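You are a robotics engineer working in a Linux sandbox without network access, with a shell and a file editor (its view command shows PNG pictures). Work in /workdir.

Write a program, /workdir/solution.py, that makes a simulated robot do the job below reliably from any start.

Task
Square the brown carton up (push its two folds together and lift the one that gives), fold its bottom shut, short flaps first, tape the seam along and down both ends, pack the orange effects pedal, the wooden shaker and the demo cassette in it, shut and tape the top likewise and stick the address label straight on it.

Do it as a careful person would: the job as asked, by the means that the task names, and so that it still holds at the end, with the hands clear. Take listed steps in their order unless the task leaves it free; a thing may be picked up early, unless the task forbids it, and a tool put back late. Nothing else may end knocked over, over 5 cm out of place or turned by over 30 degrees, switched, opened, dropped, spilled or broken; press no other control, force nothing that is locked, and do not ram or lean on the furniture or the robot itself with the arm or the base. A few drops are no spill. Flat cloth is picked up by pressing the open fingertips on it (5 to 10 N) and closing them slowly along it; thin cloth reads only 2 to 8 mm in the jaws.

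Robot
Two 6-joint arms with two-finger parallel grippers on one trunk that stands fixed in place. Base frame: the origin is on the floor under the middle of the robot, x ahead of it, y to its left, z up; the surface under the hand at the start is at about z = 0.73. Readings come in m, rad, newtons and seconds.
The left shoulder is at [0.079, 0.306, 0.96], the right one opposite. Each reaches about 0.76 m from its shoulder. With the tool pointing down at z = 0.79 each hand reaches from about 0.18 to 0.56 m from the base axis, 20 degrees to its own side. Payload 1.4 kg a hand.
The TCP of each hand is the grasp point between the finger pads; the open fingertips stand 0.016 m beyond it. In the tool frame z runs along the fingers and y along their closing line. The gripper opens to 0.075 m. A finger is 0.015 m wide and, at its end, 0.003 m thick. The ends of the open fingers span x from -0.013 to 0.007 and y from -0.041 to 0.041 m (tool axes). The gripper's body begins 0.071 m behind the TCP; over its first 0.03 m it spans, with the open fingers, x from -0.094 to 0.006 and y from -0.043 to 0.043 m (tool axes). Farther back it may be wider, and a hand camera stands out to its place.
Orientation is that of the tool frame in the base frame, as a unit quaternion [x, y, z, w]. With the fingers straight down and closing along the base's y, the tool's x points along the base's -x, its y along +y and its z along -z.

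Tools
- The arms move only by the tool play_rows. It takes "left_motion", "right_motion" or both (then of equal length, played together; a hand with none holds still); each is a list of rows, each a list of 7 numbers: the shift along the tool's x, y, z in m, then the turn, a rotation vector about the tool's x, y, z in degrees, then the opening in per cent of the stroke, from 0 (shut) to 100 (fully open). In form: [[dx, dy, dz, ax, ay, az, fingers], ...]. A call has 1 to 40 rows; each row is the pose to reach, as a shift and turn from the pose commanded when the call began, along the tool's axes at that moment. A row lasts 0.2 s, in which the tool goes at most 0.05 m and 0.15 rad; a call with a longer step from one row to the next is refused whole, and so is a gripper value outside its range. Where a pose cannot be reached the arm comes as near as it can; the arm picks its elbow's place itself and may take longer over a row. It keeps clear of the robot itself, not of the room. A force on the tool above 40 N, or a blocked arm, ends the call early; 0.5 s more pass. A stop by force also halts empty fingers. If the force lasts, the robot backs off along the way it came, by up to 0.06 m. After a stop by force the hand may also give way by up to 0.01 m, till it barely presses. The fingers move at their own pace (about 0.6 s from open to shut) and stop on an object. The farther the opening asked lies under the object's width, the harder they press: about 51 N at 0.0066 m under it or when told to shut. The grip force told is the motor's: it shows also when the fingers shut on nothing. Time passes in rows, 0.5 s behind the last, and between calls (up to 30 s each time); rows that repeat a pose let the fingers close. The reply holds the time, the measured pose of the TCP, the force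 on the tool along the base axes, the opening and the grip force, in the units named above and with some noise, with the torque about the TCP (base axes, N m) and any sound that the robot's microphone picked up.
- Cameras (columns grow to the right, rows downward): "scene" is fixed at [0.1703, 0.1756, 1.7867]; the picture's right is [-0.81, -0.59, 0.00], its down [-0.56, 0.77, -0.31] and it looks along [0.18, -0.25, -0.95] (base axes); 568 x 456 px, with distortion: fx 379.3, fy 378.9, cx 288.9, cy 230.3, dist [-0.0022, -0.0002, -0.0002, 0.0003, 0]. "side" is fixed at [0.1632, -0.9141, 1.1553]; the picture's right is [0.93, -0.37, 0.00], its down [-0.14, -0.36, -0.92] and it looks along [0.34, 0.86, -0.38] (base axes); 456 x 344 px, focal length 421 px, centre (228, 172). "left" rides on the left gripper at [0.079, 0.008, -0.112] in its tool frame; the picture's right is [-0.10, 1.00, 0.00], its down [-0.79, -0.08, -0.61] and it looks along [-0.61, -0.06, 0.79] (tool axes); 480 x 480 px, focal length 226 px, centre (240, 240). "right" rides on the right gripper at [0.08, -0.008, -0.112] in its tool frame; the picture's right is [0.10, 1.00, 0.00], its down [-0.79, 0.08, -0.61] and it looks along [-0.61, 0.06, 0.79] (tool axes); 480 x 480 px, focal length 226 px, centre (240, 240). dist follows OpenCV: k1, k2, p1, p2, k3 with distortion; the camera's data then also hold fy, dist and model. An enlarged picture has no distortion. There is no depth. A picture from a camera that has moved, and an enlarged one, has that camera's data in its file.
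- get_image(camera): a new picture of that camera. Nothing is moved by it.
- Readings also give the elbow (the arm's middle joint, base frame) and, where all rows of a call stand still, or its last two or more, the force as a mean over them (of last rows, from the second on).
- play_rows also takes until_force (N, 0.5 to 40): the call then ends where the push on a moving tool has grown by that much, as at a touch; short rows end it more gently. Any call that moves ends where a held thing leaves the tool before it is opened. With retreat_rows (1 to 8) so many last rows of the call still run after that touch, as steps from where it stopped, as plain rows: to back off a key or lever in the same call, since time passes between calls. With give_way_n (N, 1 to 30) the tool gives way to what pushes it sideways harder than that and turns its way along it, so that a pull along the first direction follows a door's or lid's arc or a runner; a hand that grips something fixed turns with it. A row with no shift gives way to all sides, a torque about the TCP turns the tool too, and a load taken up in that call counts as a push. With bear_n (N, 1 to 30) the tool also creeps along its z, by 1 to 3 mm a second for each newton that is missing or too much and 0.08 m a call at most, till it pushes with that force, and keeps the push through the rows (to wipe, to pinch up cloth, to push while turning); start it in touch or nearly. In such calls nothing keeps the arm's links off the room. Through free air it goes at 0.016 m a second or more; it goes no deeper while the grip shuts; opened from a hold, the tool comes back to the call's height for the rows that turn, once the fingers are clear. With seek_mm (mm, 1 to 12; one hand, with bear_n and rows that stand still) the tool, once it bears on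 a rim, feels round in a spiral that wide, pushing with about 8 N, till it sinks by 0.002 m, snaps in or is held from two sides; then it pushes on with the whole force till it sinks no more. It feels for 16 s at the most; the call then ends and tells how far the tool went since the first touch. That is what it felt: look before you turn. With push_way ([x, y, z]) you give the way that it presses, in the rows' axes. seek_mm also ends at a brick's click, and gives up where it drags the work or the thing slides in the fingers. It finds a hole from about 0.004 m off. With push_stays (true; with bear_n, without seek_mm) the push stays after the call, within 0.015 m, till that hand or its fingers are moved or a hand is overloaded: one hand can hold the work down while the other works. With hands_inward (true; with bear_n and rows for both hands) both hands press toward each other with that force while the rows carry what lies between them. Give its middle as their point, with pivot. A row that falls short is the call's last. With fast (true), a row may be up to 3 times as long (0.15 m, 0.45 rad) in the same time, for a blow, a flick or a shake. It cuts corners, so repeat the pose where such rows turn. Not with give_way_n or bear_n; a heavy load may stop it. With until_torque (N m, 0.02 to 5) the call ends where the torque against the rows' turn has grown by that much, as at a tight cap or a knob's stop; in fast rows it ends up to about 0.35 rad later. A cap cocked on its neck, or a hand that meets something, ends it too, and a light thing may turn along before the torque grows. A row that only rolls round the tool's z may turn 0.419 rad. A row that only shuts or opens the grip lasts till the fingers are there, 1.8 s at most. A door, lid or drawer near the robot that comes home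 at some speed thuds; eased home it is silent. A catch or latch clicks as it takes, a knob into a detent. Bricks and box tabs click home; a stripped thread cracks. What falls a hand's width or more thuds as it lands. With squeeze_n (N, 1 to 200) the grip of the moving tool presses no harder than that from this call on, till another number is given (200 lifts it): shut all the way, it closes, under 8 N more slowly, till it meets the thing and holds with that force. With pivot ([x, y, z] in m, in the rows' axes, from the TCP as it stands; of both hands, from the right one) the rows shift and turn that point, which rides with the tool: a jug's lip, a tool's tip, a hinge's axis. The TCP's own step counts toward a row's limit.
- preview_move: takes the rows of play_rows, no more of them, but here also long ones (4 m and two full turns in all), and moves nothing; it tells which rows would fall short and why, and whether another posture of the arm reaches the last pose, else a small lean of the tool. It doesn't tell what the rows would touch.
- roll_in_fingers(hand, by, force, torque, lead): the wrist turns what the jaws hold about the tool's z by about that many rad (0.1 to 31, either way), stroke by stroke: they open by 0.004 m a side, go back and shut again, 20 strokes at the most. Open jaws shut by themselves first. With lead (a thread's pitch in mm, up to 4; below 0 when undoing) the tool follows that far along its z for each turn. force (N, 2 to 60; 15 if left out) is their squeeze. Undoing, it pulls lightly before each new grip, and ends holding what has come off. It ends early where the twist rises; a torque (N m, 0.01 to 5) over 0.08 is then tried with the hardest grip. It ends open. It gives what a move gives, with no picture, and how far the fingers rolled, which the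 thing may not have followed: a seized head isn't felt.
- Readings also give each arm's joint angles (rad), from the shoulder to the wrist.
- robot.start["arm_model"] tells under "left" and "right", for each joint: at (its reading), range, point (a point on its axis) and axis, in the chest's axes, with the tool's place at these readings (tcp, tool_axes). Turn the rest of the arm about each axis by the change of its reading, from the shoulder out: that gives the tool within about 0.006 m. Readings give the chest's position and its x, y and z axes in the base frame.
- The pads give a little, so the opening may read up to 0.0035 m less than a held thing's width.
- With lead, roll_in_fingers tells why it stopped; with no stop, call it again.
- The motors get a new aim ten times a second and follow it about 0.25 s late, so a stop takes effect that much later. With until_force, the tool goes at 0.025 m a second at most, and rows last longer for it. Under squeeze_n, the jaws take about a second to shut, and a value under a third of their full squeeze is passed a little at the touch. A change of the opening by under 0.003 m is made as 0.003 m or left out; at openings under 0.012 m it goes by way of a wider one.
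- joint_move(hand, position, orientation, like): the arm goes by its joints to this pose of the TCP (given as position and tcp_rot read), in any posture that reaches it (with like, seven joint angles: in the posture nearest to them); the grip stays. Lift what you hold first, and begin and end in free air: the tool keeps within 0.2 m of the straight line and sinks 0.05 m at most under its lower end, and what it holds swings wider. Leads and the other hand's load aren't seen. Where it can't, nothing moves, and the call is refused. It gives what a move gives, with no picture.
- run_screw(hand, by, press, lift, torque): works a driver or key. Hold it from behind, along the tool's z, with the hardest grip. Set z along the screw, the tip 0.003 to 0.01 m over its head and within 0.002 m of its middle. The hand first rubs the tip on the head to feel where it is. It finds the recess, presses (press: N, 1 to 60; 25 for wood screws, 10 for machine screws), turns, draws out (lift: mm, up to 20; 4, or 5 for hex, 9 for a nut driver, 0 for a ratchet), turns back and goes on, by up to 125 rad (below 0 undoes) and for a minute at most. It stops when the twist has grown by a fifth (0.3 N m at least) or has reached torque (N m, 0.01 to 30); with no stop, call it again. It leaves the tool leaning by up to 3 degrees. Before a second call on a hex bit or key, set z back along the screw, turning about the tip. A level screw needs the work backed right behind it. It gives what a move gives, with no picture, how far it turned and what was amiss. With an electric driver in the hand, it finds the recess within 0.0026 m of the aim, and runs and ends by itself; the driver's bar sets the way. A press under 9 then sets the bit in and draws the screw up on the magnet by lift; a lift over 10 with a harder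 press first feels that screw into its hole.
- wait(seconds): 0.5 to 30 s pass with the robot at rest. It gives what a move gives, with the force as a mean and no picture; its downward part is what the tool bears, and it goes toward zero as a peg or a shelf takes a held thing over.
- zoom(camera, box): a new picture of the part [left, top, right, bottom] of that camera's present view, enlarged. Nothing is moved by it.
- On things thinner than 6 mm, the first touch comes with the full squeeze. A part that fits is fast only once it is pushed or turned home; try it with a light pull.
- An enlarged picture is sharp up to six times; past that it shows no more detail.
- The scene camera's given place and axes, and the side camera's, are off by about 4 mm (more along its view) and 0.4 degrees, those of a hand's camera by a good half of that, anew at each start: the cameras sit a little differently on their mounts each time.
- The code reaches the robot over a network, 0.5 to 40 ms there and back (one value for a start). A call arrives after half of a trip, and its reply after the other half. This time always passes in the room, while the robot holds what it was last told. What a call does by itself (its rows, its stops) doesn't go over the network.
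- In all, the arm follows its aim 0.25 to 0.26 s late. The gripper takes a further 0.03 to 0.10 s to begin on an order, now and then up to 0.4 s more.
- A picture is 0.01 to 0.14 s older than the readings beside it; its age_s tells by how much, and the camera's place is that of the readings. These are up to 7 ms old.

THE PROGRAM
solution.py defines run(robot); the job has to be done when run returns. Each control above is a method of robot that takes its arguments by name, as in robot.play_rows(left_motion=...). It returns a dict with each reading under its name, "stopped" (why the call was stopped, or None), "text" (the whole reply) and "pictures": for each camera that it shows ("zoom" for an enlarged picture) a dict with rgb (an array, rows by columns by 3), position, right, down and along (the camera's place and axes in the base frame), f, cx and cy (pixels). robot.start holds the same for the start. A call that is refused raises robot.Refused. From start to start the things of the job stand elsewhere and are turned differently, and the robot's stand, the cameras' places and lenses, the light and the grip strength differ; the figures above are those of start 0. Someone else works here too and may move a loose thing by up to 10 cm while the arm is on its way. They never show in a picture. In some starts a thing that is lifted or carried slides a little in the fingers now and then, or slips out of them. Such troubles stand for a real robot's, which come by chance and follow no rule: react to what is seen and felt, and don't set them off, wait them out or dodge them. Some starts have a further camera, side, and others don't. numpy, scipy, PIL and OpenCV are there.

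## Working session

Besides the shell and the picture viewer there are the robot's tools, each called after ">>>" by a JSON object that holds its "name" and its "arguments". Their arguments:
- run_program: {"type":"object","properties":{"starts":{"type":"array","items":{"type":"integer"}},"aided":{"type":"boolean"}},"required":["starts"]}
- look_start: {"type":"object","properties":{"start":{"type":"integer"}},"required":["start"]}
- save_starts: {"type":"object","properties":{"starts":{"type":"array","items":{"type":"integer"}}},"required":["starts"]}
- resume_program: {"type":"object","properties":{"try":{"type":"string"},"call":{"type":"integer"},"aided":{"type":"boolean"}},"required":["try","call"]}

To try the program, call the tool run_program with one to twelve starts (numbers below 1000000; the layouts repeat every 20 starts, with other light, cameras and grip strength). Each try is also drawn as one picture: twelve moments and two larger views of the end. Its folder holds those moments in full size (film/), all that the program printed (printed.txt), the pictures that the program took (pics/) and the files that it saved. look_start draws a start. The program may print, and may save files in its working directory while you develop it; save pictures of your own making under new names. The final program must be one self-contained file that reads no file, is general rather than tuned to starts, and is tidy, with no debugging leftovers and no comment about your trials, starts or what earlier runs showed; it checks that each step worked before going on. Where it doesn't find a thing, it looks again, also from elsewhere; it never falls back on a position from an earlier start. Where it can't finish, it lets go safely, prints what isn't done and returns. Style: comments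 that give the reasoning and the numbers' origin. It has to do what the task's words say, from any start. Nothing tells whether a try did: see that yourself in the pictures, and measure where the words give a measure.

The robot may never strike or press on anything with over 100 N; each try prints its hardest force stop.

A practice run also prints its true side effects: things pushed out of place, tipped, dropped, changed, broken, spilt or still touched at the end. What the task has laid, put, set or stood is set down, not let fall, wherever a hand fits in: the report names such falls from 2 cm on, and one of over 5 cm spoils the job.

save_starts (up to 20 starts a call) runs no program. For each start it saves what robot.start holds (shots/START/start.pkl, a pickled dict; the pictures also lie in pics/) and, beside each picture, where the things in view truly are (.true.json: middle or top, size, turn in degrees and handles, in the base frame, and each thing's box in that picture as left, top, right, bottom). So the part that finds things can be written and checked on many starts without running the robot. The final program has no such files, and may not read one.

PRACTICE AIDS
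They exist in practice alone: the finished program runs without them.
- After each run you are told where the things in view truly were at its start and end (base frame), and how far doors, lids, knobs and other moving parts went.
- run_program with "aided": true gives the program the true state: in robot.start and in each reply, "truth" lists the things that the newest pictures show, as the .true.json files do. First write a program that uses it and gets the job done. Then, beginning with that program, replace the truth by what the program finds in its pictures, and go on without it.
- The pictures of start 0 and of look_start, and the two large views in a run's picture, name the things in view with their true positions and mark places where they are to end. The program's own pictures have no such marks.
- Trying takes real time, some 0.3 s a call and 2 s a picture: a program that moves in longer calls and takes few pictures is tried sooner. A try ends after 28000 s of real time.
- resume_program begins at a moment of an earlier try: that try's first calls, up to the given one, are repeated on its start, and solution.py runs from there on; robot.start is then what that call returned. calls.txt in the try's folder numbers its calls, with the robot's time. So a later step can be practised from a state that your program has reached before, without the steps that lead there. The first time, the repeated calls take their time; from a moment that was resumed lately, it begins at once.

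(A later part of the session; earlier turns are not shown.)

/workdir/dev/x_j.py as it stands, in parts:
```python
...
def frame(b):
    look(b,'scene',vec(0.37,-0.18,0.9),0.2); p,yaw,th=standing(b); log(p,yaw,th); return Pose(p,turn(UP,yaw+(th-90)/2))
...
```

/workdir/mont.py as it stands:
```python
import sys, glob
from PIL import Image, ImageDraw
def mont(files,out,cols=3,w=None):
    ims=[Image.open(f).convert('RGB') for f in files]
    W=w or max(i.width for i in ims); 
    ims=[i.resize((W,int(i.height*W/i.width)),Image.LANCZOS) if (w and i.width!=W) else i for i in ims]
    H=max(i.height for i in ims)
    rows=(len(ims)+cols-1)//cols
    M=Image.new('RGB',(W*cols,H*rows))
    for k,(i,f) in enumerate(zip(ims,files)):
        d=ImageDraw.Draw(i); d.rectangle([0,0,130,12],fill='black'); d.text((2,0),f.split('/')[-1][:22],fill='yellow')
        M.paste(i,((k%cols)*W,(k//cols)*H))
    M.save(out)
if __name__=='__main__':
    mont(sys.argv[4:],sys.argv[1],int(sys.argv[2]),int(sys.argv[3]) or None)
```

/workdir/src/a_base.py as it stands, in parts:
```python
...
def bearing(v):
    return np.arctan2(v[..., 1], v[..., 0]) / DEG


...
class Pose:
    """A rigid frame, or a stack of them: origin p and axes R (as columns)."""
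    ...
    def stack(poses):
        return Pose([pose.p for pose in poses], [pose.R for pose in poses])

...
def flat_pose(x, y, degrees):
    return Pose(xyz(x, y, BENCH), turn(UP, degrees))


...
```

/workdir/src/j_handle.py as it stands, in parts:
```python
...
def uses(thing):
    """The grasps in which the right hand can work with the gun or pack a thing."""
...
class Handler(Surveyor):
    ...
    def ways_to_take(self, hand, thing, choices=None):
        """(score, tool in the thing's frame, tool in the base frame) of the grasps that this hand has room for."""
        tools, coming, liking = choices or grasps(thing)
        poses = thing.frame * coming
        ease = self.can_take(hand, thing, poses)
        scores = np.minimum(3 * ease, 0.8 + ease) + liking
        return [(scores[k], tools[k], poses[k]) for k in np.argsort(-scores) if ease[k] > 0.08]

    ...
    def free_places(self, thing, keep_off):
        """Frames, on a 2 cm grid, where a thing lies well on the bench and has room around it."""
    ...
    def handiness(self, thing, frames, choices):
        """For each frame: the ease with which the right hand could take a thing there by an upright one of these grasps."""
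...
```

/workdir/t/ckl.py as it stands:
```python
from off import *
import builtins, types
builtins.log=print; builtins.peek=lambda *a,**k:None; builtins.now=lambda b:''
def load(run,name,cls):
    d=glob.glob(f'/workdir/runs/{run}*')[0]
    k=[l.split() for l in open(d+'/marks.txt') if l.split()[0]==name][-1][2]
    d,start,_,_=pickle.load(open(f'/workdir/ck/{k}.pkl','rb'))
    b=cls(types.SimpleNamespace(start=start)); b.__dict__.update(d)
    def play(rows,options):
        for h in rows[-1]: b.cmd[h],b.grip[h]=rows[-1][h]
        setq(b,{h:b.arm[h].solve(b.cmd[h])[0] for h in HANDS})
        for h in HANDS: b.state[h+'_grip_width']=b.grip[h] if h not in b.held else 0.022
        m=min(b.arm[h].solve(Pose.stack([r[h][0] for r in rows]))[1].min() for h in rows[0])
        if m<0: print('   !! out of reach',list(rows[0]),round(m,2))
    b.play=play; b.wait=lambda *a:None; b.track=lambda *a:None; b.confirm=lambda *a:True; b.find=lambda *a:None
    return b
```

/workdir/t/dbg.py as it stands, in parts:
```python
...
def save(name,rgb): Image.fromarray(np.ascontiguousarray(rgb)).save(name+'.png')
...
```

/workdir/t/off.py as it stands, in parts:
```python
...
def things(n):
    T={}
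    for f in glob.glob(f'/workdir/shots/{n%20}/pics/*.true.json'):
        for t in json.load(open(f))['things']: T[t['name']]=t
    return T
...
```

>>> {"name": "run_program", "arguments": {"starts": [5,3,7,10,0], "aided": true}}

```text
start 5: the program ran to its end; ended at 414 s after 244 calls; force stops 0; side effects: none; picture: runs/090_start5/film.png
truly, at the start (base frame, m): brown carton middle [0.475, -0.085, 0.732], turned -90.0 degrees; orange effects pedal middle [0.336, 0.144, 0.749], turned 178.0 degrees; brown carton inside top [0.43, -0.085, 0.808], turned -90.0 degrees; wooden shaker middle [0.465, 0.149, 0.748], turned -112.0 degrees; demo cassette middle [0.665, -0.16, 0.765], turned -88.0 degrees; address label middle [0.6, 0.155, 0.805], turned -90.0 degrees; woofer middle [0.415, 0.465, 0.759], turned -90.0 degrees; brass thumb nut middle [0.395, 0.563, 0.737], turned -90.0 degrees; brown carton front bottom flap middle [0.386, -0.085, 0.732], turned to 0.0 degrees (shut 90.0, open 0.0); brown carton left bottom flap middle [0.39, -0.055, 0.738], turned to 0.0 degrees (shut 90.0, open 0.0); brown carton back bottom flap middle [0.386, -0.235, 0.741], turned to 0.0 degrees (shut 90.0, open 0.0); woofer ring middle [0.415, 0.345, 0.735], turned -90.0 degrees; brown carton right bottom flap middle [0.39, -0.265, 0.734], turned to -0.0 degrees (shut 90.0, open 0.0); brown carton left wall middle [0.475, -0.055, 0.738], turned to 2.0 degrees (shut 90.0, open 0.0); brown carton back wall middle [0.475, -0.235, 0.741], turned to 178.0 degrees (shut 90.0, open 0.0); brown carton right wall middle [0.475, -0.265, 0.734], turned to 2.0 degrees (shut 90.0, open 0.0)
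truly, at the end (base frame, m): brown carton middle [0.366, -0.171, 0.856], turned -50.0 degrees; orange effects pedal middle [0.336, 0.144, 0.749], turned 178.0 degrees; brown carton inside top [0.425, -0.122, 0.901], turned -50.0 degrees; wooden shaker middle [0.465, 0.149, 0.748], turned -112.0 degrees; demo cassette middle [0.665, -0.16, 0.765], turned -88.0 degrees; address label middle [0.6, 0.155, 0.805], turned -90.0 degrees; brown carton right bottom flap middle [0.47, -0.175, 0.905], turned to 87.7 degrees (shut 90.0, open 0.0); brown carton right wall middle [0.494, -0.205, 0.856], turned to 88.8 degrees (shut 90.0, open 0.0); brown carton back bottom flap middle [0.464, -0.093, 0.933], turned to 46.4 degrees (shut 90.0, open 0.0); brown carton front bottom flap middle [0.388, -0.152, 0.932], turned to 50.1 degrees (shut 90.0, open 0.0); woofer ring middle [0.415, 0.345, 0.735], turned -90.0 degrees; woofer middle [0.415, 0.465, 0.759], turned -90.0 degrees; brown carton back wall middle [0.486, -0.075, 0.856], turned to 91.2 degrees (shut 90.0, open 0.0); red tape gun middle [0.707, -0.504, 0.778], turned 106.0 degrees; brown carton right top flap middle [0.493, -0.205, 0.772], turned to 1.2 degrees (shut 90.0, open 0.0); brown carton left wall middle [0.358, -0.041, 0.856], turned to 88.8 degrees (shut 90.0, open 0.0)
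truly, parts that move: brown carton front bottom flap turns from 90 (shut) to 0 (open) degrees: 0 at the start, -0.1 to 90.5 on the way, 50.1 at the end; brown carton left bottom flap turns from 90 (shut) to 0 (open) degrees: 0 at the start, 0 to 169.9 on the way, 96.7 at the end; brown carton back bottom flap turns from 90 (shut) to 0 (open) degrees: 0 at the start, -4.2 to 90.3 on the way, 46.4 at the end; brown carton right bottom flap turns from 90 (shut) to 0 (open) degrees: -0 at the start, -0 to 133.9 on the way, 87.7 at the end; brown carton left wall turns from 90 (shut) to 0 (open) degrees: 2 at the start, 2 to 135 on the way, 88.8 at the end; brown carton back wall turns from 90 (shut) to 0 (open) degrees: 178 at the start, 45 to 178 on the way, 91.2 at the end; brown carton right wall turns from 90 (shut) to 0 (open) degrees: 2 at the start, 2 to 135 on the way, 88.8 at the end; brown carton left top flap turns from 90 (shut) to 0 (open) degrees: 0 at the start, 0 to 0 on the way, -0 at the end

start 3: the program ran to its end; ended at 402 s after 262 calls; force stops 0; side effects: none; picture: runs/090_start3/film.png
truly, at the start (base frame, m): orange effects pedal middle [0.465, 0.059, 0.749], turned 99.0 degrees; brown carton inside top [0.38, -0.185, 0.808], turned -90.0 degrees; wooden shaker middle [0.466, -0.027, 0.748], turned 109.0 degrees; demo cassette middle [0.61, -0.137, 0.765], turned -70.0 degrees; address label middle [0.582, 0.065, 0.805], turned -83.0 degrees; woofer middle [0.365, 0.365, 0.759], turned -90.0 degrees; brown carton back bottom flap middle [0.336, -0.335, 0.741], turned to 0.0 degrees (shut 90.0, open 0.0); brass thumb nut middle [0.345, 0.463, 0.737], turned -90.0 degrees; brown carton back wall middle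 [0.425, -0.335, 0.741], turned to 178.0 degrees (shut 90.0, open 0.0); brown carton right bottom flap middle [0.34, -0.365, 0.734], turned to -0.0 degrees (shut 90.0, open 0.0); brown carton right wall middle [0.425, -0.365, 0.734], turned to 2.0 degrees (shut 90.0, open 0.0); brass thumb nut middle [0.4, 0.463, 0.737], turned -90.0 degrees; brown carton front bottom flap middle [0.336, -0.185, 0.732], turned to 0.0 degrees (shut 90.0, open 0.0); brown carton left bottom flap middle [0.34, -0.155, 0.738], turned to 0.0 degrees (shut 90.0, open 0.0); brown carton back top flap middle [0.514, -0.335, 0.741], turned to 0.0 degrees (shut 90.0, open 0.0); brown carton left wall middle [0.425, -0.155, 0.738], turned to 2.0 degrees (shut 90.0, open 0.0)
truly, at the end (base frame, m): brown carton middle [0.349, -0.199, 0.856], turned -67.0 degrees; orange effects pedal middle [0.464, 0.056, 0.749], turned 76.0 degrees; brown carton inside top [0.42, -0.17, 0.901], turned -67.0 degrees; wooden shaker middle [0.366, 0.06, 0.748], turned 135.0 degrees; demo cassette middle [0.61, -0.137, 0.765], turned -70.0 degrees; address label middle [0.582, 0.065, 0.805], turned -83.0 degrees; woofer middle [0.365, 0.365, 0.759], turned -90.0 degrees; woofer ring middle [0.365, 0.245, 0.735], turned -90.0 degrees; brass thumb nut middle [0.345, 0.463, 0.737], turned -90.0 degrees; brown carton front bottom flap middle [0.349, -0.199, 0.945], turned to -0.2 degrees (shut 90.0, open 0.0); brass thumb nut middle [0.4, 0.463, 0.737], turned -90.0 degrees; brown carton right bottom flap middle [0.458, -0.256, 0.935], turned to 32.9 degrees (shut 90.0, open 0.0); brown carton left bottom flap middle [0.382, -0.079, 0.941], turned to 0.0 degrees (shut 90.0, open 0.0); brown carton right wall middle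 [0.464, -0.276, 0.856], turned to 83.5 degrees (shut 90.0, open 0.0); plywood frame middle [0.54, 0.385, 0.742], turned 0.0 degrees; grey baffle middle [0.54, 0.238, 0.741], turned 0.0 degrees
truly, parts that move: brown carton back bottom flap turns from 90 (shut) to 0 (open) degrees: 0 at the start, -6.3 to 0 on the way, -1.5 at the end; brown carton back wall turns from 90 (shut) to 0 (open) degrees: 178 at the start, 45 to 178 on the way, 96.5 at the end; brown carton right bottom flap turns from 90 (shut) to 0 (open) degrees: -0 at the start, -0 to 63.4 on the way, 32.9 at the end; brown carton right wall turns from 90 (shut) to 0 (open) degrees: 2 at the start, 2 to 135 on the way, 83.5 at the end; brown carton front bottom flap turns from 90 (shut) to 0 (open) degrees: 0 at the start, -0.5 to 0 on the way, -0.2 at the end; brown carton left bottom flap turns from 90 (shut) to 0 (open) degrees: 0 at the start, 0 to 0 on the way, 0 at the end; brown carton back top flap turns from 90 (shut) to 0 (open) degrees: 0 at the start, 0 to 2.6 on the way, 1.6 at the end; brown carton left wall turns from 90 (shut) to 0 (open) degrees: 2 at the start, 2 to 135 on the way, 83.5 at the end

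start 7: the program ran to its end; ended at 812 s after 456 calls; force stops 0; side effects: pk carton back bottom is still touched; pk gun is still touched; picture: runs/090_start7/film.png
truly, at the start (base frame, m): brown carton middle [0.393, -0.221, 0.732], turned -76.0 degrees; orange effects pedal middle [0.253, -0.033, 0.749], turned -16.0 degrees; brown carton inside top [0.35, -0.232, 0.808], turned -76.0 degrees; wooden shaker middle [0.369, 0.05, 0.748], turned 47.0 degrees; demo cassette middle [0.588, -0.193, 0.765], turned -73.0 degrees; address label middle [0.493, 0.063, 0.805], turned -69.0 degrees; brown carton left bottom flap middle [0.303, -0.213, 0.738], turned to 0.0 degrees (shut 90.0, open 0.0); brown carton front bottom flap middle [0.307, -0.243, 0.732], turned to 0.0 degrees (shut 90.0, open 0.0); brown carton left wall middle [0.385, -0.192, 0.738], turned to 2.0 degrees (shut 90.0, open 0.0); brown carton back bottom flap middle [0.344, -0.388, 0.741], turned to 0.0 degrees (shut 90.0, open 0.0); woofer ring middle [0.315, 0.245, 0.735], turned -90.0 degrees; brown carton back wall middle [0.43, -0.366, 0.741], turned to 178.0 degrees (shut 90.0, open 0.0); brown carton right bottom flap middle [0.355, -0.416, 0.734], turned to -0.0 degrees (shut 90.0, open 0.0); brown carton left top flap middle [0.467, -0.171, 0.738], turned to 0.0 degrees (shut 90.0, open 0.0); label feeder middle [0.517, 0.072, 0.767], turned -69.0 degrees; brown carton front top flap middle [0.479, -0.199, 0.732], turned to 0.0 degrees (shut 90.0, open 0.0)
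truly, at the end (base frame, m): brown carton middle [0.356, -0.276, 0.857], turned -62.0 degrees; orange effects pedal middle [0.253, -0.033, 0.749], turned -16.0 degrees; brown carton inside top [0.424, -0.239, 0.902], turned -62.0 degrees; wooden shaker middle [0.369, 0.05, 0.748], turned 47.0 degrees; demo cassette middle [0.588, -0.193, 0.765], turned -73.0 degrees; address label middle [0.493, 0.063, 0.805], turned -69.0 degrees; brown carton left bottom flap middle [0.391, -0.179, 0.901], turned to 94.0 degrees (shut 90.0, open 0.0); red tape gun middle [0.322, -0.029, 0.996], turned -63.0 degrees; brown carton left wall middle [0.374, -0.146, 0.856], turned to 89.4 degrees (shut 90.0, open 0.0); brown carton back bottom flap middle [0.458, -0.222, 0.907], turned to 90.3 degrees (shut 90.0, open 0.0); brown carton back wall middle [0.492, -0.204, 0.857], turned to 90.6 degrees (shut 90.0, open 0.0); brown carton front bottom flap middle [0.39, -0.257, 0.908], turned to 90.1 degrees (shut 90.0, open 0.0); brown carton left top flap middle [0.374, -0.146, 0.771], turned to 0.0 degrees (shut 90.0, open 0.0); brown carton right bottom flap middle [0.457, -0.3, 0.904], turned to 90.0 degrees (shut 90.0, open 0.0); brown carton back top flap middle [0.492, -0.205, 0.768], turned to -0.1 degrees (shut 90.0, open 0.0); brown carton right wall middle [0.475, -0.334, 0.858], turned to 89.4 degrees (shut 90.0, open 0.0)
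truly, parts that move: brown carton left bottom flap turns from 90 (shut) to 0 (open) degrees: 0 at the start, 0 to 167.9 on the way, 94 at the end; brown carton front bottom flap turns from 90 (shut) to 0 (open) degrees: 0 at the start, -0.3 to 90.5 on the way, 90.1 at the end; brown carton left wall turns from 90 (shut) to 0 (open) degrees: 2 at the start, 2 to 135 on the way, 89.4 at the end; brown carton back bottom flap turns from 90 (shut) to 0 (open) degrees: 0 at the start, -5.6 to 90.3 on the way, 90.3 at the end; brown carton back wall turns from 90 (shut) to 0 (open) degrees: 178 at the start, 45 to 178 on the way, 90.6 at the end; brown carton right bottom flap turns from 90 (shut) to 0 (open) degrees: -0 at the start, -0 to 134.8 on the way, 90 at the end; brown carton left top flap turns from 90 (shut) to 0 (open) degrees: 0 at the start, 0 to 0 on the way, 0 at the end; brown carton front top flap turns from 90 (shut) to 0 (open) degrees: 0 at the start, -2.1 to 9.1 on the way, 0.8 at the end

start 10: the program ran to its end; ended at 402 s after 242 calls; force stops 0; side effects: none; picture: runs/090_start10/film.png
truly, at the start (base frame, m): brown carton middle [0.398, -0.132, 0.732], turned -78.0 degrees; orange effects pedal middle [0.405, 0.043, 0.749], turned -101.0 degrees; brown carton inside top [0.355, -0.141, 0.808], turned -78.0 degrees; wooden shaker middle [0.478, 0.159, 0.748], turned 162.0 degrees; demo cassette middle [0.706, -0.099, 0.765], turned -105.0 degrees; address label middle [0.63, 0.071, 0.805], turned -78.0 degrees; brown carton left bottom flap middle [0.309, -0.119, 0.738], turned to 0.0 degrees (shut 90.0, open 0.0); brown carton front bottom flap middle [0.311, -0.15, 0.732], turned to 0.0 degrees (shut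 90.0, open 0.0); brown carton back bottom flap middle [0.342, -0.296, 0.741], turned to 0.0 degrees (shut 90.0, open 0.0); brown carton left wall middle [0.392, -0.102, 0.738], turned to 2.0 degrees (shut 90.0, open 0.0); woofer ring middle [0.415, 0.295, 0.735], turned -90.0 degrees; brown carton back wall middle [0.429, -0.278, 0.741], turned to 178.0 degrees (shut 90.0, open 0.0); brown carton left top flap middle [0.475, -0.085, 0.738], turned to 0.0 degrees (shut 90.0, open 0.0); brown carton front top flap middle [0.485, -0.113, 0.732], turned to 0.0 degrees (shut 90.0, open 0.0); brown carton back top flap middle [0.516, -0.26, 0.741], turned to 0.0 degrees (shut 90.0, open 0.0); woofer middle [0.415, 0.415, 0.759], turned -90.0 degrees
truly, at the end (base frame, m): brown carton middle [0.37, -0.221, 0.856], turned -56.0 degrees; orange effects pedal middle [0.405, 0.043, 0.749], turned -101.0 degrees; brown carton inside top [0.434, -0.178, 0.901], turned -56.0 degrees; wooden shaker middle [0.478, 0.159, 0.748], turned 162.0 degrees; demo cassette middle [0.706, -0.099, 0.765], turned -105.0 degrees; address label middle [0.63, 0.071, 0.805], turned -78.0 degrees; brown carton front bottom flap middle [0.395, -0.205, 0.932], turned to 49.9 degrees (shut 90.0, open 0.0); brown carton right bottom flap middle [0.474, -0.236, 0.905], turned to 87.6 degrees (shut 90.0, open 0.0); brown carton left bottom flap middle [0.397, -0.122, 0.899], turned to 95.7 degrees (shut 90.0, open 0.0); brown carton back bottom flap middle [0.476, -0.154, 0.933], turned to 48.1 degrees (shut 90.0, open 0.0); brown carton right wall middle [0.494, -0.268, 0.856], turned to 89.0 degrees (shut 90.0, open 0.0); brown carton left wall middle [0.376, -0.09, 0.856], turned to 89.0 degrees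 (shut 90.0, open 0.0); brown carton front top flap middle [0.372, -0.22, 0.768], turned to 2.0 degrees (shut 90.0, open 0.0); woofer ring middle [0.415, 0.295, 0.735], turned -90.0 degrees; brown carton back wall middle [0.5, -0.138, 0.856], turned to 91.0 degrees (shut 90.0, open 0.0); woofer middle [0.415, 0.415, 0.759], turned -90.0 degrees
truly, parts that move: brown carton left bottom flap turns from 90 (shut) to 0 (open) degrees: 0 at the start, 0 to 170.3 on the way, 95.7 at the end; brown carton front bottom flap turns from 90 (shut) to 0 (open) degrees: 0 at the start, -0.2 to 90.3 on the way, 49.9 at the end; brown carton back bottom flap turns from 90 (shut) to 0 (open) degrees: 0 at the start, -3.7 to 90.3 on the way, 48.1 at the end; brown carton left wall turns from 90 (shut) to 0 (open) degrees: 2 at the start, 2 to 135 on the way, 89 at the end; brown carton back wall turns from 90 (shut) to 0 (open) degrees: 178 at the start, 45 to 178 on the way, 91 at the end; brown carton left top flap turns from 90 (shut) to 0 (open) degrees: 0 at the start, 0 to 0 on the way, -0 at the end; brown carton front top flap turns from 90 (shut) to 0 (open) degrees: 0 at the start, -1.2 to 4.1 on the way, 2 at the end; brown carton back top flap turns from 90 (shut) to 0 (open) degrees: 0 at the start, -3.3 to 2.8 on the way, -0.7 at the end

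start 0: the program ran to its end; ended at 504 s after 295 calls; force stops 0; side effects: pk carton back bottom is still touched; pk carton front bottom is still touched; pk gun is still touched; picture: runs/090_start0/film.png
truly, at the start (base frame, m): orange effects pedal middle [0.396, -0.019, 0.749], turned 48.0 degrees; brown carton inside top [0.394, -0.234, 0.808], turned -69.0 degrees; wooden shaker middle [0.445, 0.092, 0.748], turned -69.0 degrees; demo cassette middle [0.648, -0.266, 0.765], turned -70.0 degrees; address label middle [0.6, 0.052, 0.805], turned -88.0 degrees; woofer middle [0.365, 0.365, 0.759], turned -90.0 degrees; brass thumb nut middle [0.345, 0.463, 0.737], turned -90.0 degrees; brown carton left bottom flap middle [0.346, -0.22, 0.738], turned to 0.0 degrees (shut 90.0, open 0.0); brown carton front bottom flap middle [0.353, -0.25, 0.732], turned to 0.0 degrees (shut 90.0, open 0.0); brass thumb nut middle [0.4, 0.463, 0.737], turned -90.0 degrees; brown carton back bottom flap middle [0.405, -0.39, 0.741], turned to 0.0 degrees (shut 90.0, open 0.0); woofer ring middle [0.365, 0.245, 0.735], turned -90.0 degrees; brown carton left wall middle [0.425, -0.19, 0.738], turned to 2.0 degrees (shut 90.0, open 0.0); brown carton right bottom flap middle [0.42, -0.417, 0.734], turned to -0.0 degrees (shut 90.0, open 0.0); brown carton back wall middle [0.489, -0.359, 0.741], turned to 178.0 degrees (shut 90.0, open 0.0); plywood frame middle [0.54, 0.385, 0.742], turned 0.0 degrees
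truly, at the end (base frame, m): brown carton middle [0.264, -0.16, 0.856], turned -60.0 degrees; orange effects pedal middle [0.395, -0.016, 0.749], turned 47.0 degrees; wooden shaker middle [0.445, 0.092, 0.748], turned -69.0 degrees; demo cassette middle [0.648, -0.266, 0.765], turned -70.0 degrees; address label middle [0.6, 0.052, 0.805], turned -88.0 degrees; brown carton right bottom flap middle [0.367, -0.183, 0.904], turned to 89.0 degrees (shut 90.0, open 0.0); red tape gun middle [0.444, -0.35, 1.01], turned 139.0 degrees; brown carton right wall middle [0.385, -0.217, 0.856], turned to 87.4 degrees (shut 90.0, open 0.0); brown carton back bottom flap middle [0.37, -0.106, 0.923], turned to 65.5 degrees (shut 90.0, open 0.0); brown carton front bottom flap middle [0.293, -0.143, 0.924], turned to 63.8 degrees (shut 90.0, open 0.0); brown carton back wall middle [0.4, -0.089, 0.856], turned to 92.6 degrees (shut 90.0, open 0.0); brown carton right top flap middle [0.385, -0.217, 0.772], turned to 0.2 degrees (shut 90.0, open 0.0); brown carton left bottom flap middle [0.296, -0.066, 0.9], turned to 94.3 degrees (shut 90.0, open 0.0); brown carton back top flap middle [0.399, -0.089, 0.768], turned to 1.1 degrees (shut 90.0, open 0.0); brown carton front top flap middle [0.264, -0.16, 0.768], turned to 1.3 degrees (shut 90.0, open 0.0); brown carton left wall middle [0.278, -0.032, 0.856], turned to 87.4 degrees (shut 90.0, open 0.0)
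truly, parts that move: brown carton left bottom flap turns from 90 (shut) to 0 (open) degrees: 0 at the start, 0 to 169 on the way, 94.3 at the end; brown carton front bottom flap turns from 90 (shut) to 0 (open) degrees: 0 at the start, -0.3 to 90.5 on the way, 63.8 at the end; brown carton back bottom flap turns from 90 (shut) to 0 (open) degrees: 0 at the start, -4.5 to 90.3 on the way, 65.5 at the end; brown carton left wall turns from 90 (shut) to 0 (open) degrees: 2 at the start, 2 to 133.2 on the way, 87.4 at the end; brown carton right bottom flap turns from 90 (shut) to 0 (open) degrees: -0 at the start, -0 to 135.6 on the way, 89 at the end; brown carton back wall turns from 90 (shut) to 0 (open) degrees: 178 at the start, 46.8 to 178 on the way, 92.6 at the end; brown carton right wall turns from 90 (shut) to 0 (open) degrees: 2 at the start, 2 to 133.2 on the way, 87.4 at the end; brown carton left top flap turns from 90 (shut) to 0 (open) degrees: 0 at the start, 0 to 0.8 on the way, 0.7 at the end
```

```bash
cd /workdir; cat > sm.sh <<'E'
#!/bin/bash
# sm.sh [lines]: marks and the end of each log of the newest run
n=$(ls -d /workdir/runs/*/ | sort | tail -1 | xargs basename | cut -c1-3)
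for d in /workdir/runs/${n}_*; do echo "== $(basename $d): $(awk '{printf "%s:%s ",$1,$2}' $d/marks.txt 2>/dev/null)"; grep -v " push \| roll \|^places\|^resume\|^ *[~^]\+$\|^$\|^  File\|^    \|^arrange\|^Traceback" $d/log.txt | tail -${1:-6} | cut -c1-${2:-170}; done
E
chmod +x sm.sh; ./sm.sh 7
```

```text
== 090_start0: survey:66 square:123 stand:134 close1:247 
[274 t=461] taken tape gun right 0.0218 [ 0.26 -0.   -0.97]
holder 0.74 [ 0.71 -0.   -0.71]
[278 t=479]   !! stopped in row 18 (left hand): the arm was blocked (hand on something outside); the commanded pose is now the 
[279 t=479] peek held [-0.0096 -0.0005  0.2034] [-0.6  0.6  2.8] th=89 bbf=72 fbf=71 lbf=94 rbf=89 [0.333, -0.272, 0.856] -62 90
[284 t=489] peek leg th=87 bbf=66 fbf=64 lbf=94 rbf=89 
a_base.Failed: the roller does not stay on the carton's top
[295 t=504] peek failed th=87 bbf=66 fbf=64 lbf=94 rbf=89 [0.264, -0.16, 0.856] -60 90
== 090_start10: survey:66 square:106 stand:117 close1:223 
[222 t=365] track 0.97 [  0.434  -0.179 -57.38 ] 89 [90. 74. 49. 49.] | true th=89 fbf=50 rbf=88 ftf=2 [0.37, -0.221, 0.856] -56 90 err [-2.  2.  1.] -1.4
MARK close1 call 223 t=370 real 124
shift tape gun right 3.57 [ 0.6453 -0.5131 -2.2599] [  0.58  -0.52 -90.  ]
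confirm tape gun 0.82 [ 5.9 -4.  -0.6]
[232 t=385] taken tape gun right 0.0218 [ 0.5   0.   -0.87]
a_base.Failed: the tape gun can't be moved
[242 t=401] peek failed th=89 bbf=48 fbf=50 lbf=96 rbf=88 ftf=2 [0.37, -0.221, 0.856] -56 90
== 090_start3: survey:112 square:210 stand:222 
[236 t=365] track 0.97 [  0.422  -0.199 -63.102] 87 [0. 0. 0. 0.] | true th=87  [0.353, -0.23, 0.856] -63 90 err [-1. -0.  1.] -0.1
fold 1 right [-1.    10.    -0.025]
[258 t=399] track 0.81 [  0.423  -0.178 -67.228] 84 [ 0. 47.  0.  0.] | true th=84 rbf=33 [0.349, -0.199, 0.856] -67 90 err [ 0. -1.  1.] -0.2
[260 t=401] track 0.8 [  0.423  -0.178 -66.951] 84 [ 0. 47.  0.  0.] | true th=84 rbf=33 [0.349, -0.199, 0.856] -67 90 err [ 1. -1.  1.] 0.0
[261 t=401] track 0.8 [  0.423  -0.178 -67.256] 84 [ 0. 47.  0.  0.] | true th=84 rbf=33 [0.349, -0.199, 0.856] -67 90 err [ 0. -1.  1.] -0.3
a_base.Failed: the carton does not lie or stand as it should
[262 t=401] peek failed th=84 rbf=33 [0.349, -0.199, 0.856] -67 90
== 090_start5: survey:66 square:105 stand:116 close1:217 
[225 t=378] taken tape gun right 0.022 [ 0.26  0.   -0.97]
confirm tape gun 0.98 [ 4.3 -0.7 -1. ]
[241 t=404] taken tape gun right 0.022 [ 0.26  0.   -0.97]
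[243 t=414]   !! stopped in row 5 (right hand): the held thing left the tool; the commanded pose is now the measured one
c/j_handle.py", line 79, in travel
a_base.Slipped: a move was stopped: stopped in row 5 (right hand): the held thing left the tool; the commanded pose is now the measured one
[244 t=414] peek failed th=89 bbf=46 fbf=50 rbf=88 [0.366, -0.171, 0.856] -50 90
== 090_start7: survey:65 square:143 stand:154 close1:251 
[451 t=809]   !! ['right hand out of reach, approached as far as the arm can: row 1 (row 1: the arm would meet the other arm; short by 0.006 m and 0.0 rad)']
[452 t=810]   !! ['right hand out of reach, approached as far as the arm can: row 1 (row 1: the arm would meet the other arm; short by 0.006 m and 0.0 rad)']
[453 t=810]   !! ['right hand out of reach, approached as far as the arm can: row 1 (row 1: the arm would meet the other arm; short by 0.006 m and 0.0 rad)']
[454 t=811]   !! ['right hand out of reach, approached as far as the arm can: row 1 (row 1: the arm would meet the other arm; short by 0.006 m and 0.0 rad)']
[455 t=812]   !! ['right hand out of reach, approached as far as the arm can: row 1 (row 1: the arm would meet the other arm; short by 0.006 m and 0.0 rad)']
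a_base.Failed: the roller does not find the carton's far edge
[456 t=812] peek failed th=89 bbf=90 fbf=90 lbf=94 rbf=90 [0.356, -0.276, 0.857] -62 90
```

```bash
cd /workdir; grep -H "peek held\|^holder" runs/*/log.txt | cut -c6-190; grep -n "blocked" runs/090_start0/printed.txt | head -3; sed -n '/MARK close1/,$p' runs/090_start7/log.txt | grep -v "^places\|^arrange" | awk 'NR<75' | cut -c1-150
```

```text
069_start9/log.txt:holder 0.88
069_start9/log.txt:[246 t=406] peek held [-0.0438 -0.0155  0.1737] [ 0.3  2.5 17.6] th=88 bbf=17 fbf=90 lbf=92 rbf=90 [0.282, -0.251, 0.856] -84 90
071_start5/log.txt:holder 1.0
071_start5/log.txt:[282 t=448] peek held [-0.0515 -0.0122  0.1726] [-0.8  2.6 20.5] th=88 bbf=13 fbf=46 lbf=92 rbf=86 [0.34, -0.203, 0.856] -71 90
076_start5/log.txt:holder 0.88
076_start5/log.txt:[259 t=391] peek held [-0.0401 -0.0017  0.1752] [-0.3  2.3 18.3] th=88 bbf=90 fbf=90 lbf=90 rbf=90 [0.345, -0.251, 0.856] -66 90
078_start5/log.txt:holder 1.0
078_start5/log.txt:[260 t=387] peek held [-0.0369 -0.0015  0.1756] [-0.7  1.3 15.7] th=88 bbf=90 fbf=90 lbf=90 rbf=90 [0.371, -0.201, 0.856] -58 90
079_start5/log.txt:holder 1.0
079_start5/log.txt:[260 t=387] peek held [-0.0387 -0.0016  0.1756] [-0.8  1.2 18.5] th=88 bbf=90 fbf=90 lbf=90 rbf=90 [0.371, -0.201, 0.856] -58 90
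080_start5/log.txt:holder 1.0
080_start5/log.txt:[260 t=388] peek held [-0.0385 -0.0032  0.1754] [-0.1  1.4 16.8] th=88 bbf=90 fbf=90 lbf=90 rbf=90 [0.371, -0.201, 0.856] -58 90
088_start5/log.txt:holder 0.74
088_start5/log.txt:[288 t=464] peek held [-0.0154 -0.0002  0.198 ] [-1.8  0.4  3.2] th=89 bbf=72 fbf=72 lbf=93 rbf=89 [0.419, -0.254, 0.856] -46 90
090_start0/log.txt:holder 0.74 [ 0.71 -0.   -0.71]
090_start0/log.txt:[279 t=479] peek held [-0.0096 -0.0005  0.2034] [-0.6  0.6  2.8] th=89 bbf=72 fbf=71 lbf=94 rbf=89 [0.333, -0.272, 0.856] -62 90
090_start7/log.txt:holder 0.89 [ 0.71 -0.   -0.71]
090_start7/log.txt:[280 t=465] peek held [-0.0322 -0.0012  0.1774] [-0.1  2.9 11.6] th=89 bbf=90 fbf=90 lbf=94 rbf=90 [0.351, -0.253, 0.856] -63 90
090_start7/log.txt:holder 0.89 [ 0.71  0.   -0.71]
090_start7/log.txt:[351 t=609] peek held [-0.0371 -0.0011  0.1773] [-2.7  4.  14.2] th=89 bbf=90 fbf=90 lbf=94 rbf=90 [0.352, -0.265, 0.856] -62 90
090_start7/log.txt:holder 0.8 [ 0.71 -0.   -0.71]
090_start7/log.txt:[420 t=753] peek held [-0.0359 -0.0008  0.1776] [-1.1  3.  13.9] th=89 bbf=90 fbf=90 lbf=94 rbf=90 [0.357, -0.276, 0.856] -62 90
MARK close1 call 251 t=410 real 112
shift tape gun right 3.85 [  0.2398  -0.5992 -60.6872] [ 0.24 -0.6  30.  ]
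confirm tape gun 0.86 [ 1.4 -3.3  1.8]
[260 t=423] taken tape gun right 0.0218 [ 0.  0. -1.]
confirm tape gun 0.99 [ 1.2 -2.8  0.1]
[275 t=448] taken tape gun right 0.0218 [ 0.26 -0.   -0.97]
holder 0.89 [ 0.71 -0.   -0.71]
[280 t=465] peek held [-0.0322 -0.0012  0.1774] [-0.1  2.9 11.6] th=89 bbf=90 fbf=90 lbf=94 rbf=90 [0.351, -0.253, 0.856] -63 90
[281 t=468] roll [-140.  -55.  -10.    0.    0.] [-140.   -1.  -58.] [-0. -0.  0.]
[282 t=470] roll [-118.  -62.  -10.    2.    0.] [-121.    0.  -63.] [ 3. -0.  1.]
[283 t=471] roll [-121.  -62.  -10.    6.    0.] [-118.   -0.  -62.] [5. 0. 1.]
[284 t=474] roll [-121.    0.  -10.    6.    0.] [-117.   -1.   -7.] [ 5. -0. -1.]
[285 t=474] peek leg th=89 bbf=90 fbf=90 lbf=94 rbf=90 [0.351, -0.253, 0.856] -63 90
[286 t=476] roll [-121.    4.  -10.    0.    0.] [-123.   -0.   -0.] [2. 0. 2.]
[287 t=477] roll [-109.   24.  -10.    0.    0.] [-109.    0.   19.] [-1. -0. -1.]
[288 t=478] roll [-101.   18.  -10.    0.    0.] [-102.    1.   17.] [1. 1. 0.]
[289 t=480] roll [-101.   12.  -10.    0.    7.] [-103.   -0.   11.] [ 1. -0.  9.]
[290 t=483] roll [-40.  11.  -8.   1.   7.] [-45.   3.  11.] [1. 0. 7.]
[291 t=483] peek first end th=89 bbf=90 fbf=90 lbf=94 rbf=90 [0.351, -0.253, 0.856] -63 90
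[295 t=496] roll [20. 11. 15.  1.  7.] [22.  3. 11.] [2. 0. 7.]
[296 t=500] roll [50. 11. 35.  1.  7.] [53.  1. 11.] [1. 1. 7.]
[297 t=503] roll [70. 11. 55.  1.  7.] [72.  0.  8.] [-1.  0.  7.]
[298 t=506] roll [85.  8. 78.  1.  7.] [83. -2.  6.] [ 1. -1.  7.]
[299 t=506] peek top th=89 bbf=90 fbf=90 lbf=94 [0.351, -0.253, 0.856] -63 90
anchor [0.59] [-0.075   0.04    0.1792]
[302 t=513] peek anchor [-0.0777  0.0404  0.1755] [ 1.6 -0.9 12.4] th=89 bbf=90 fbf=90 lbf=94 rbf=90 [0.351, -0.253, 0.856] -63 90
[303 t=514] roll [89.  6. 78.  1.  6.] [88. -2.  6.] [ 1. -1.  6.]
[304 t=515] roll [95.  6. 78.  1.  6.] [94. -2.  6.] [ 2. -0.  6.]
[305 t=516] roll [101.   6.  78.   1.   6.] [100.  -1.   6.] [2. 1. 6.]
[306 t=517] roll [107.   6.  78.   1.   4.] [107.  -0.   7.] [ 0. -1.  4.]
[307 t=518] roll [113.   6.  78.   1.   4.] [125.   6. -14.] [ 1. -0.  0.]
[308 t=519] roll [125. -15.  78.  -2.   0.] [122.  -2. -15.] [0. 0. 2.]
[309 t=521] roll [122. -15.  78.  -6.   1.] [119.  -2. -15.] [-4. -1.  0.]
[310 t=523] roll [122. -41.  64.  -6.   1.] [118.  -2. -39.] [-7.  0.  0.]
[311 t=524] roll [122. -68.  50.  -6.   1.] [117.  -3. -66.] [-5.  0.  1.]
[312 t=524] peek second end [-0.0776  0.0404  0.1755] [ 0.6 -0.8 12.3] th=89 bbf=90 fbf=90 lbf=94 rbf=90 [0.351, -0.253, 0.856] -63 90
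[313 t=526] roll [117. -66.  42.  -3.   0.] [118.   1. -65.] [-3.  0.  1.]
[314 t=528] roll [117. -66.  33.  -3.   0.] [121.  10. -54.] [-4. -0.  2.]
[315 t=531]   !! ['right hand out of reach, approached as far as the arm can: row 11 (row 11: the arm would meet the other arm; short by 0.005 m and 0
[315 t=531] roll [152. -66.  45.   0.   0.] [142.  -4. -67.] [ 1. -1.  2.]
[316 t=531] peek cut th=89 bbf=90 fbf=90 lbf=94 rbf=90 [0.351, -0.253, 0.856] -63 90
resync right 0.013 0.02
[326 t=557] track 0.93 [  0.42   -0.22  -62.423] 90 [90. 74. 90. 90.] | true th=89  [0.35, -0.253, 0.856] -63 90 err [ 1. -2.  1.] 0.6
tape [[5.0, 4.8, 4.9, 4.7, 4.8, 4.7, 4.7, 4.5, 4.8, 4.8, 5.0, 5.1, 5.3, 5.3, 5.2, 5.5, 5.3], [-1.3, -1.2, -1.6, -1.4, -1.5, -1.3, -1.2, -1.4, -1.3, -1
tape [[3.4, 3.5, 3.7, 3.9], [-1.2, -1.1, -1.0, -1.0]]
tape [[1.0, 0.9, 1.0, 3.0], [0.1, -0.1, -0.2, -1.5]]
confirm tape gun 0.99 [ 0.9  1.5 -0.9]
[346 t=591] taken tape gun right 0.0218 [ 0.26 -0.   -0.97]
holder 0.89 [ 0.71  0.   -0.71]
[351 t=609] peek held [-0.0371 -0.0011  0.1773] [-2.7  4.  14.2] th=89 bbf=90 fbf=90 lbf=94 rbf=90 [0.352, -0.265, 0.856] -62 90
[352 t=611] roll [-140.  -55.  -10.    0.    0.] [-139.   -2.  -55.] [0. 0. 1.]
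[353 t=613] roll [-118.  -62.  -10.    2.    0.] [-131.    4.  -60.] [3. 0. 2.]
[354 t=615] roll [-131.  -62.  -10.    6.    0.] [-128.    1.  -59.] [7. 0. 1.]
[355 t=618] roll [-131.    0.  -10.    6.    0.] [-128.   -1.   -4.] [ 5.  0. -0.]
[356 t=618] peek leg th=89 bbf=90 fbf=90 lbf=94 rbf=90 [0.352, -0.265, 0.856] -62 90
[357 t=620] roll [-131.    4.  -10.    0.    0.] [-130.   -1.    5.] [2. 0. 0.]
[358 t=621] roll [-119.   24.  -10.    0.    0.] [-120.   -1.   22.] [-1.  1. -1.]
[359 t=622] roll [-111.   18.  -10.    0.    0.] [-112.   -2.   19.] [ 1.  0. -0.]
[360 t=624] roll [-111.   12.  -10.    0.    7.] [-112.   -3.   11.] [0. 0. 8.]
[361 t=627] roll [-40.  11.  -8.   1.   7.] [-43.   1.  11.] [1. 0. 7.]
[362 t=627] peek first end th=89 bbf=90 fbf=90 lbf=94 rbf=90 [0.352, -0.265, 0.856] -62 90
[366 t=640] roll [20. 11. 15.  1.  7.] [23.  1. 11.] [2. 1. 7.]
[367 t=643] roll [50. 11. 35.  1.  7.] [52.  0. 10.] [1. 0. 7.]
[368 t=646] roll [70. 10. 55.  1.  7.] [72. -1.  8.] [ 1. -1.  6.]
[369 t=650] roll [85.  8. 78.  1.  7.] [84. -1.  6.] [-0. -1.  7.]
[370 t=650] peek top th=89 bbf=90 fbf=90 lbf=94 [0.352, -0.265, 0.856] -62 90
anchor [0.6] [-0.075   0.04    0.1792]
[373 t=657] peek anchor [-0.076   0.0401  0.176 ] [ 3.2 -1.8 13.3] th=89 bbf=90 fbf=90 lbf=94 rbf=90 [0.352, -0.265, 0.857] -62 90
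[374 t=658] roll [90.  6. 78.  1.  6.] [88. -2.  6.] [1. 0. 6.]
[375 t=659] roll [96.  6. 78.  1.  6.] [96. -0.  6.] [ 1. -0.  6.]
[376 t=660] roll [102.   6.  78.   1.   6.] [118.   6. -23.] [-0. -1.  2.]
[377 t=662] roll [118. -15.  78.  -2.   0.] [112.  -5. -11.] [-0.  0.  0.]
[378 t=663] roll [112. -15.  78.  -6.   1.] [108.  -5. -12.] [-5. -0.  1.]
[379 t=665] roll [112. -41.  64.  -6.   1.] [108.  -3. -37.] [-4.  1. -0.]
```

```bash
cd /workdir; sed -n '/MARK stand/,$p' runs/090_start3/log.txt | grep -v "^places\|^  File\|^    " | head -30 | cut -c1-150; sed -n '/MARK close1/,$p' runs/090_start10/log.txt | grep -v "^places\|^  File\|^    " | head | cut -c1-150; grep -h "trued" runs/090*/log.txt | cut -c1-170; ls runs/090_start7/pics | grep -n "left.png" | tail -5; ls runs/090_start10/pics/*zoom.png | tail -3;  ls runs/090_start5/film | tail -3
```

```text
MARK stand call 222 t=332 real 30
arrange 7 1.0 1.6 [1.0, 1.0, 1.0, 1.0, 1.0]
[232 t=356] peek trued [-0.63  0.6  -0.5 ] [-0.8  1.1 -1.5] [ 2.1 -0.6 -0.4] th=108  [0.355, -0.232, 0.859] -63 90
[236 t=365] track 0.97 [  0.422  -0.199 -63.102] 87 [0. 0. 0. 0.] | true th=87  [0.353, -0.23, 0.856] -63 90 err [-1. -0.  1.] -0.1
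arrange 19 0.59 1.27 [1.0, 0.74, 0.59, 0.59, 0.74, 0.73]
fold 1 right [-1.    10.    -0.025]
[241 t=379]  push 0 5 -1 -4 w 69/70 [1. 0. 2.] th=87  [0.353, -0.23, 0.856] -63 90
[242 t=380]  push 12 10 -2 -7 w 69/70 [ 2. -1.  8.] th=87 rbf=12 [0.353, -0.23, 0.856] -63 90
[243 t=381]  push 25 7 0 -0 w 69/70 [3. 0. 5.] th=82 rbf=12 [0.346, -0.214, 0.856] -63 90
[244 t=382]  push 40 5 6 9 w 69/70 [ 2. -0.  5.] th=81 rbf=17 [0.344, -0.21, 0.856] -63 90
[245 t=383]  push 40 7 4 8 w 69/70 [ 3. -0.  7.] th=81 rbf=18 [0.344, -0.21, 0.856] -63 90
[246 t=384]  push 40 9 2 7 w 69/70 [ 1. -0. 10.] th=81 rbf=20 [0.344, -0.21, 0.856] -63 90
[247 t=385]  push 55 4 6 19 w 69/70 [ 1. -0.  9.] th=81 bbf=-2 rbf=27 [0.344, -0.21, 0.856] -63 90
[248 t=386]  push 55 6 3 17 w 69/70 [-1. -1.  9.] th=81 bbf=-2 rbf=30 [0.344, -0.21, 0.856] -63 90
[249 t=387]  push 55 8 -1 10 w 69/70 [-2. -2.  9.] th=83 bbf=-3 rbf=39 [0.347, -0.211, 0.858] -65 90
[250 t=388]  push 72 6 -3 5 w 69/70 [ 1. -1.  4.] th=86 bbf=-2 rbf=54 [0.35, -0.209, 0.856] -67 90
[251 t=390]  push 87 6 7 11 w 69/70 [ 1. -2.  7.] th=86 rbf=53 [0.35, -0.209, 0.856] -67 90
[252 t=390]  push 87 8 6 10 w 69/70 [ 2. -1.  8.] th=86 rbf=54 [0.35, -0.209, 0.856] -67 90
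[253 t=391]  push 87 10 6 10 w 69/70 [ 0. -1. 11.] th=86 rbf=54 [0.35, -0.209, 0.856] -67 90
[254 t=393]  push 100 6 6 17 w 69/70 [-0. -2. 10.] th=86 bbf=-2 rbf=60 [0.351, -0.209, 0.856] -67 90
[255 t=394]  push 117 7 5 26 w 53/53 [ 0. -2. 15.] th=86 bbf=-3 rbf=63 btf=3 [0.353, -0.208, 0.856] -67 90
[258 t=399] track 0.81 [  0.423  -0.178 -67.228] 84 [ 0. 47.  0.  0.] | true th=84 rbf=33 [0.349, -0.199, 0.856] -67 90 err [ 0. -1.  1.] -0.2
[260 t=401] track 0.8 [  0.423  -0.178 -66.951] 84 [ 0. 47.  0.  0.] | true th=84 rbf=33 [0.349, -0.199, 0.856] -67 90 err [ 1. -1.  1.] 0.0
[261 t=401] track 0.8 [  0.423  -0.178 -67.256] 84 [ 0. 47.  0.  0.] | true th=84 rbf=33 [0.349, -0.199, 0.856] -67 90 err [ 0. -1.  1.] -0.3
Traceback (most recent call last):
a_base.Failed: the carton does not lie or stand as it should

[262 t=401] peek failed th=84 rbf=33 [0.349, -0.199, 0.856] -67 90
MARK close1 call 223 t=370 real 124
arrange 0 0.7 1.36 [1.0, 1.0, 1.0, 0.7, 1.0, 1.0, 1.0]
shift tape gun right 3.57 [ 0.6453 -0.5131 -2.2599] [  0.58  -0.52 -90.  ]
confirm tape gun 0.82 [ 5.9 -4.  -0.6]
[232 t=385] taken tape gun right 0.0218 [ 0.5   0.   -0.87]

a_base.Failed: the tape gun can't be moved

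[242 t=401] peek failed th=89 bbf=48 fbf=50 lbf=96 rbf=88 ftf=2 [0.37, -0.221, 0.856] -56 90
[144 t=245] peek trued [-0.49  0.71 -0.5 ] [-5.4 -0.1  2. ] [ 8.3  0.7 -0.9] th=103  [0.378, -0.233, 0.857] -62 90
[126 t=217] peek trued [-0.49  0.71 -0.5 ] [-3.2  0.3  1.8] [ 5.2 -0.3 -1.3] th=120 rbf=2 [0.375, -0.221, 0.857] -56 90
[232 t=356] peek trued [-0.63  0.6  -0.5 ] [-0.8  1.1 -1.5] [ 2.1 -0.6 -0.4] th=108  [0.355, -0.232, 0.859] -63 90
[125 t=211] peek trued [-0.49  0.71 -0.5 ] [-4.7 -0.2  1.4] [ 6.2  0.5 -0.8] th=117  [0.396, -0.193, 0.857] -53 90
24:022_left.png
26:026_left.png
28:029_left.png
144:374_left.png
168:447_left.png
runs/090_start10/pics/278_zoom.png
runs/090_start10/pics/279_zoom.png
runs/090_start10/pics/280_zoom.png
09_269s.png
10_334s.png
11_414s.png
```

```bash
cd /workdir; python3 mont.py v/a.png 4 400 runs/090_start7/pics/374_left.png runs/090_start7/pics/447_left.png runs/090_start10/pics/278_zoom.png runs/090_start5/film/11_414s.png; ls runs/090_start10/pics | tail -32 | grep png | tr '\n' ' '; tail -12 runs/090_start10/calls.txt | tr '\n' ';'
```

```text
141_zoom.png 153_zoom.png 158_zoom.png 160_zoom.png 161_zoom.png 183_zoom.png 209_zoom.png 216_zoom.png 238_zoom.png 255_zoom.png 258_zoom.png 259_zoom.png 266_right.png 278_zoom.png 279_zoom.png 280_zoom.png 231 382.7 s play_rows;232 384.7 s play_rows;233 389.0 s play_rows;234 390.2 s play_rows;235 391.1 s play_rows;236 392.9 s play_rows;237 394.4 s play_rows;238 395.8 s play_rows;239 401.2 s play_rows;240 401.3 s zoom;241 401.4 s zoom;242 402.1 s zoom;
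```

View /workdir/v/a.png

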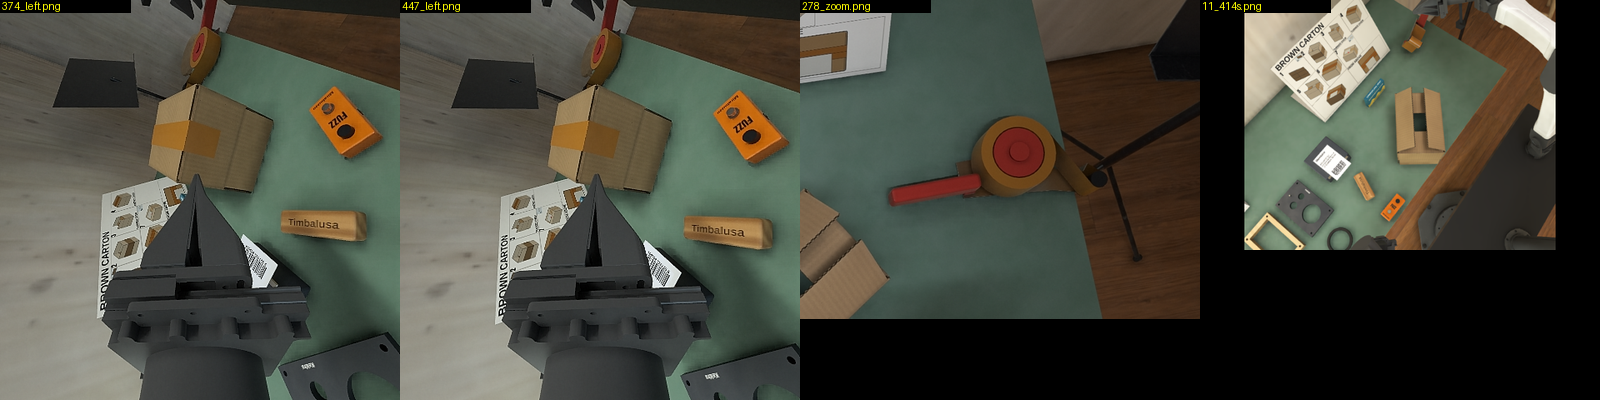

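```bash
cd /workdir; ls runs/090_start7/pics | grep right.png | tail -5 | tr '\n' ' '; f=$(ls runs/090_start7/pics/*right.png | awk -F/ '$4>"374"' | head -1); python3 - "$f" <<'E'
import sys
from PIL import Image
a=Image.open(sys.argv[1]).crop((100,30,380,260)).resize((560,460)); b=Image.open('/workdir/runs/090_start5/film/11_414s.png'); print(b.size)
b=b.crop((int(b.size[0]*.4),0,int(b.size[0]*.75),int(b.size[1]*.35))).resize((560,460))
c=Image.new('RGB',(1120,460)); c.paste(a,(0,0)); c.paste(b,(560,0)); c.save('/workdir/v/a.png')
E
cat > t/p15.py <<'E'
from ckl import *
from o_pack import *
builtins.carton_truth=lambda b:''
b=load('090_start10','close1',Packer)
g=b.things['tape gun']
for pl in ((0.58,-0.52,-90),(0.585,-0.524,-92),(0.575,-0.516,-88)):
    g.frame=flat_pose(*pl); print(b.handiness(g,Pose.stack([g.frame]),uses(g)),b.ways_to_take('right',g,uses(g)),[round(w[0],2) for w in b.ways_to_take('right',g)])
fr=b.free_places(g,b.zone); e=b.handiness(g,fr,uses(g)); print(len(e),(e>0.3).sum(),np.unique(np.round(bearing(fr.R[e>0.3][...,0])),return_counts=True))
print([(k.name,np.round(k.frame.p,2),np.round(k.half,2)) for k in b.ground.blocks])
E
cd t; timeout 200 python3 p15.py
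```

```text
311_right.png 379_right.png 387_right.png 453_right.png 460_right.png (640, 400)
[0.9207] [(np.float64(1.7207239127354406), <a_base.Pose object at 0x7f8e33902630>, <a_base.Pose object at 0x7f8e33903e90>)] [np.float64(1.65), np.float64(1.36)]
[0.8831] [(np.float64(1.6830656992138315), <a_base.Pose object at 0x7f8e33903830>, <a_base.Pose object at 0x7f8e33903e30>)] [np.float64(1.5), np.float64(0.31)]
[0.8275] [(np.float64(1.6274847496514555), <a_base.Pose object at 0x7f8e33903d70>, <a_base.Pose object at 0x7f8e33900ef0>)] [np.float64(1.71), np.float64(1.65)]
1448 234 (array([-90., -75.,  15.,  30.,  45.,  60.,  75.]), array([17,  2, 29, 81, 66, 29, 10]))
[('sign', array([ 0.9 , -0.2 ,  0.81]), array([0.08, 0.22, 0.18])), ('part', array([0.59, 0.48, 0.76]), array([0.1 , 0.1 , 0.03])), ('part', array([0.59, 0.29, 0.76]), array([0.06, 0.09, 0.03])), ('part', array([0.9 , 0.44, 0.76]), array([0.07, 0.03, 0.03])), ('part', array([0.42, 0.43, 0.76]), array([0.04, 0.04, 0.03])), ('part', array([0.4 , 0.33, 0.76]), array([0.02, 0.01, 0.03]))]
```

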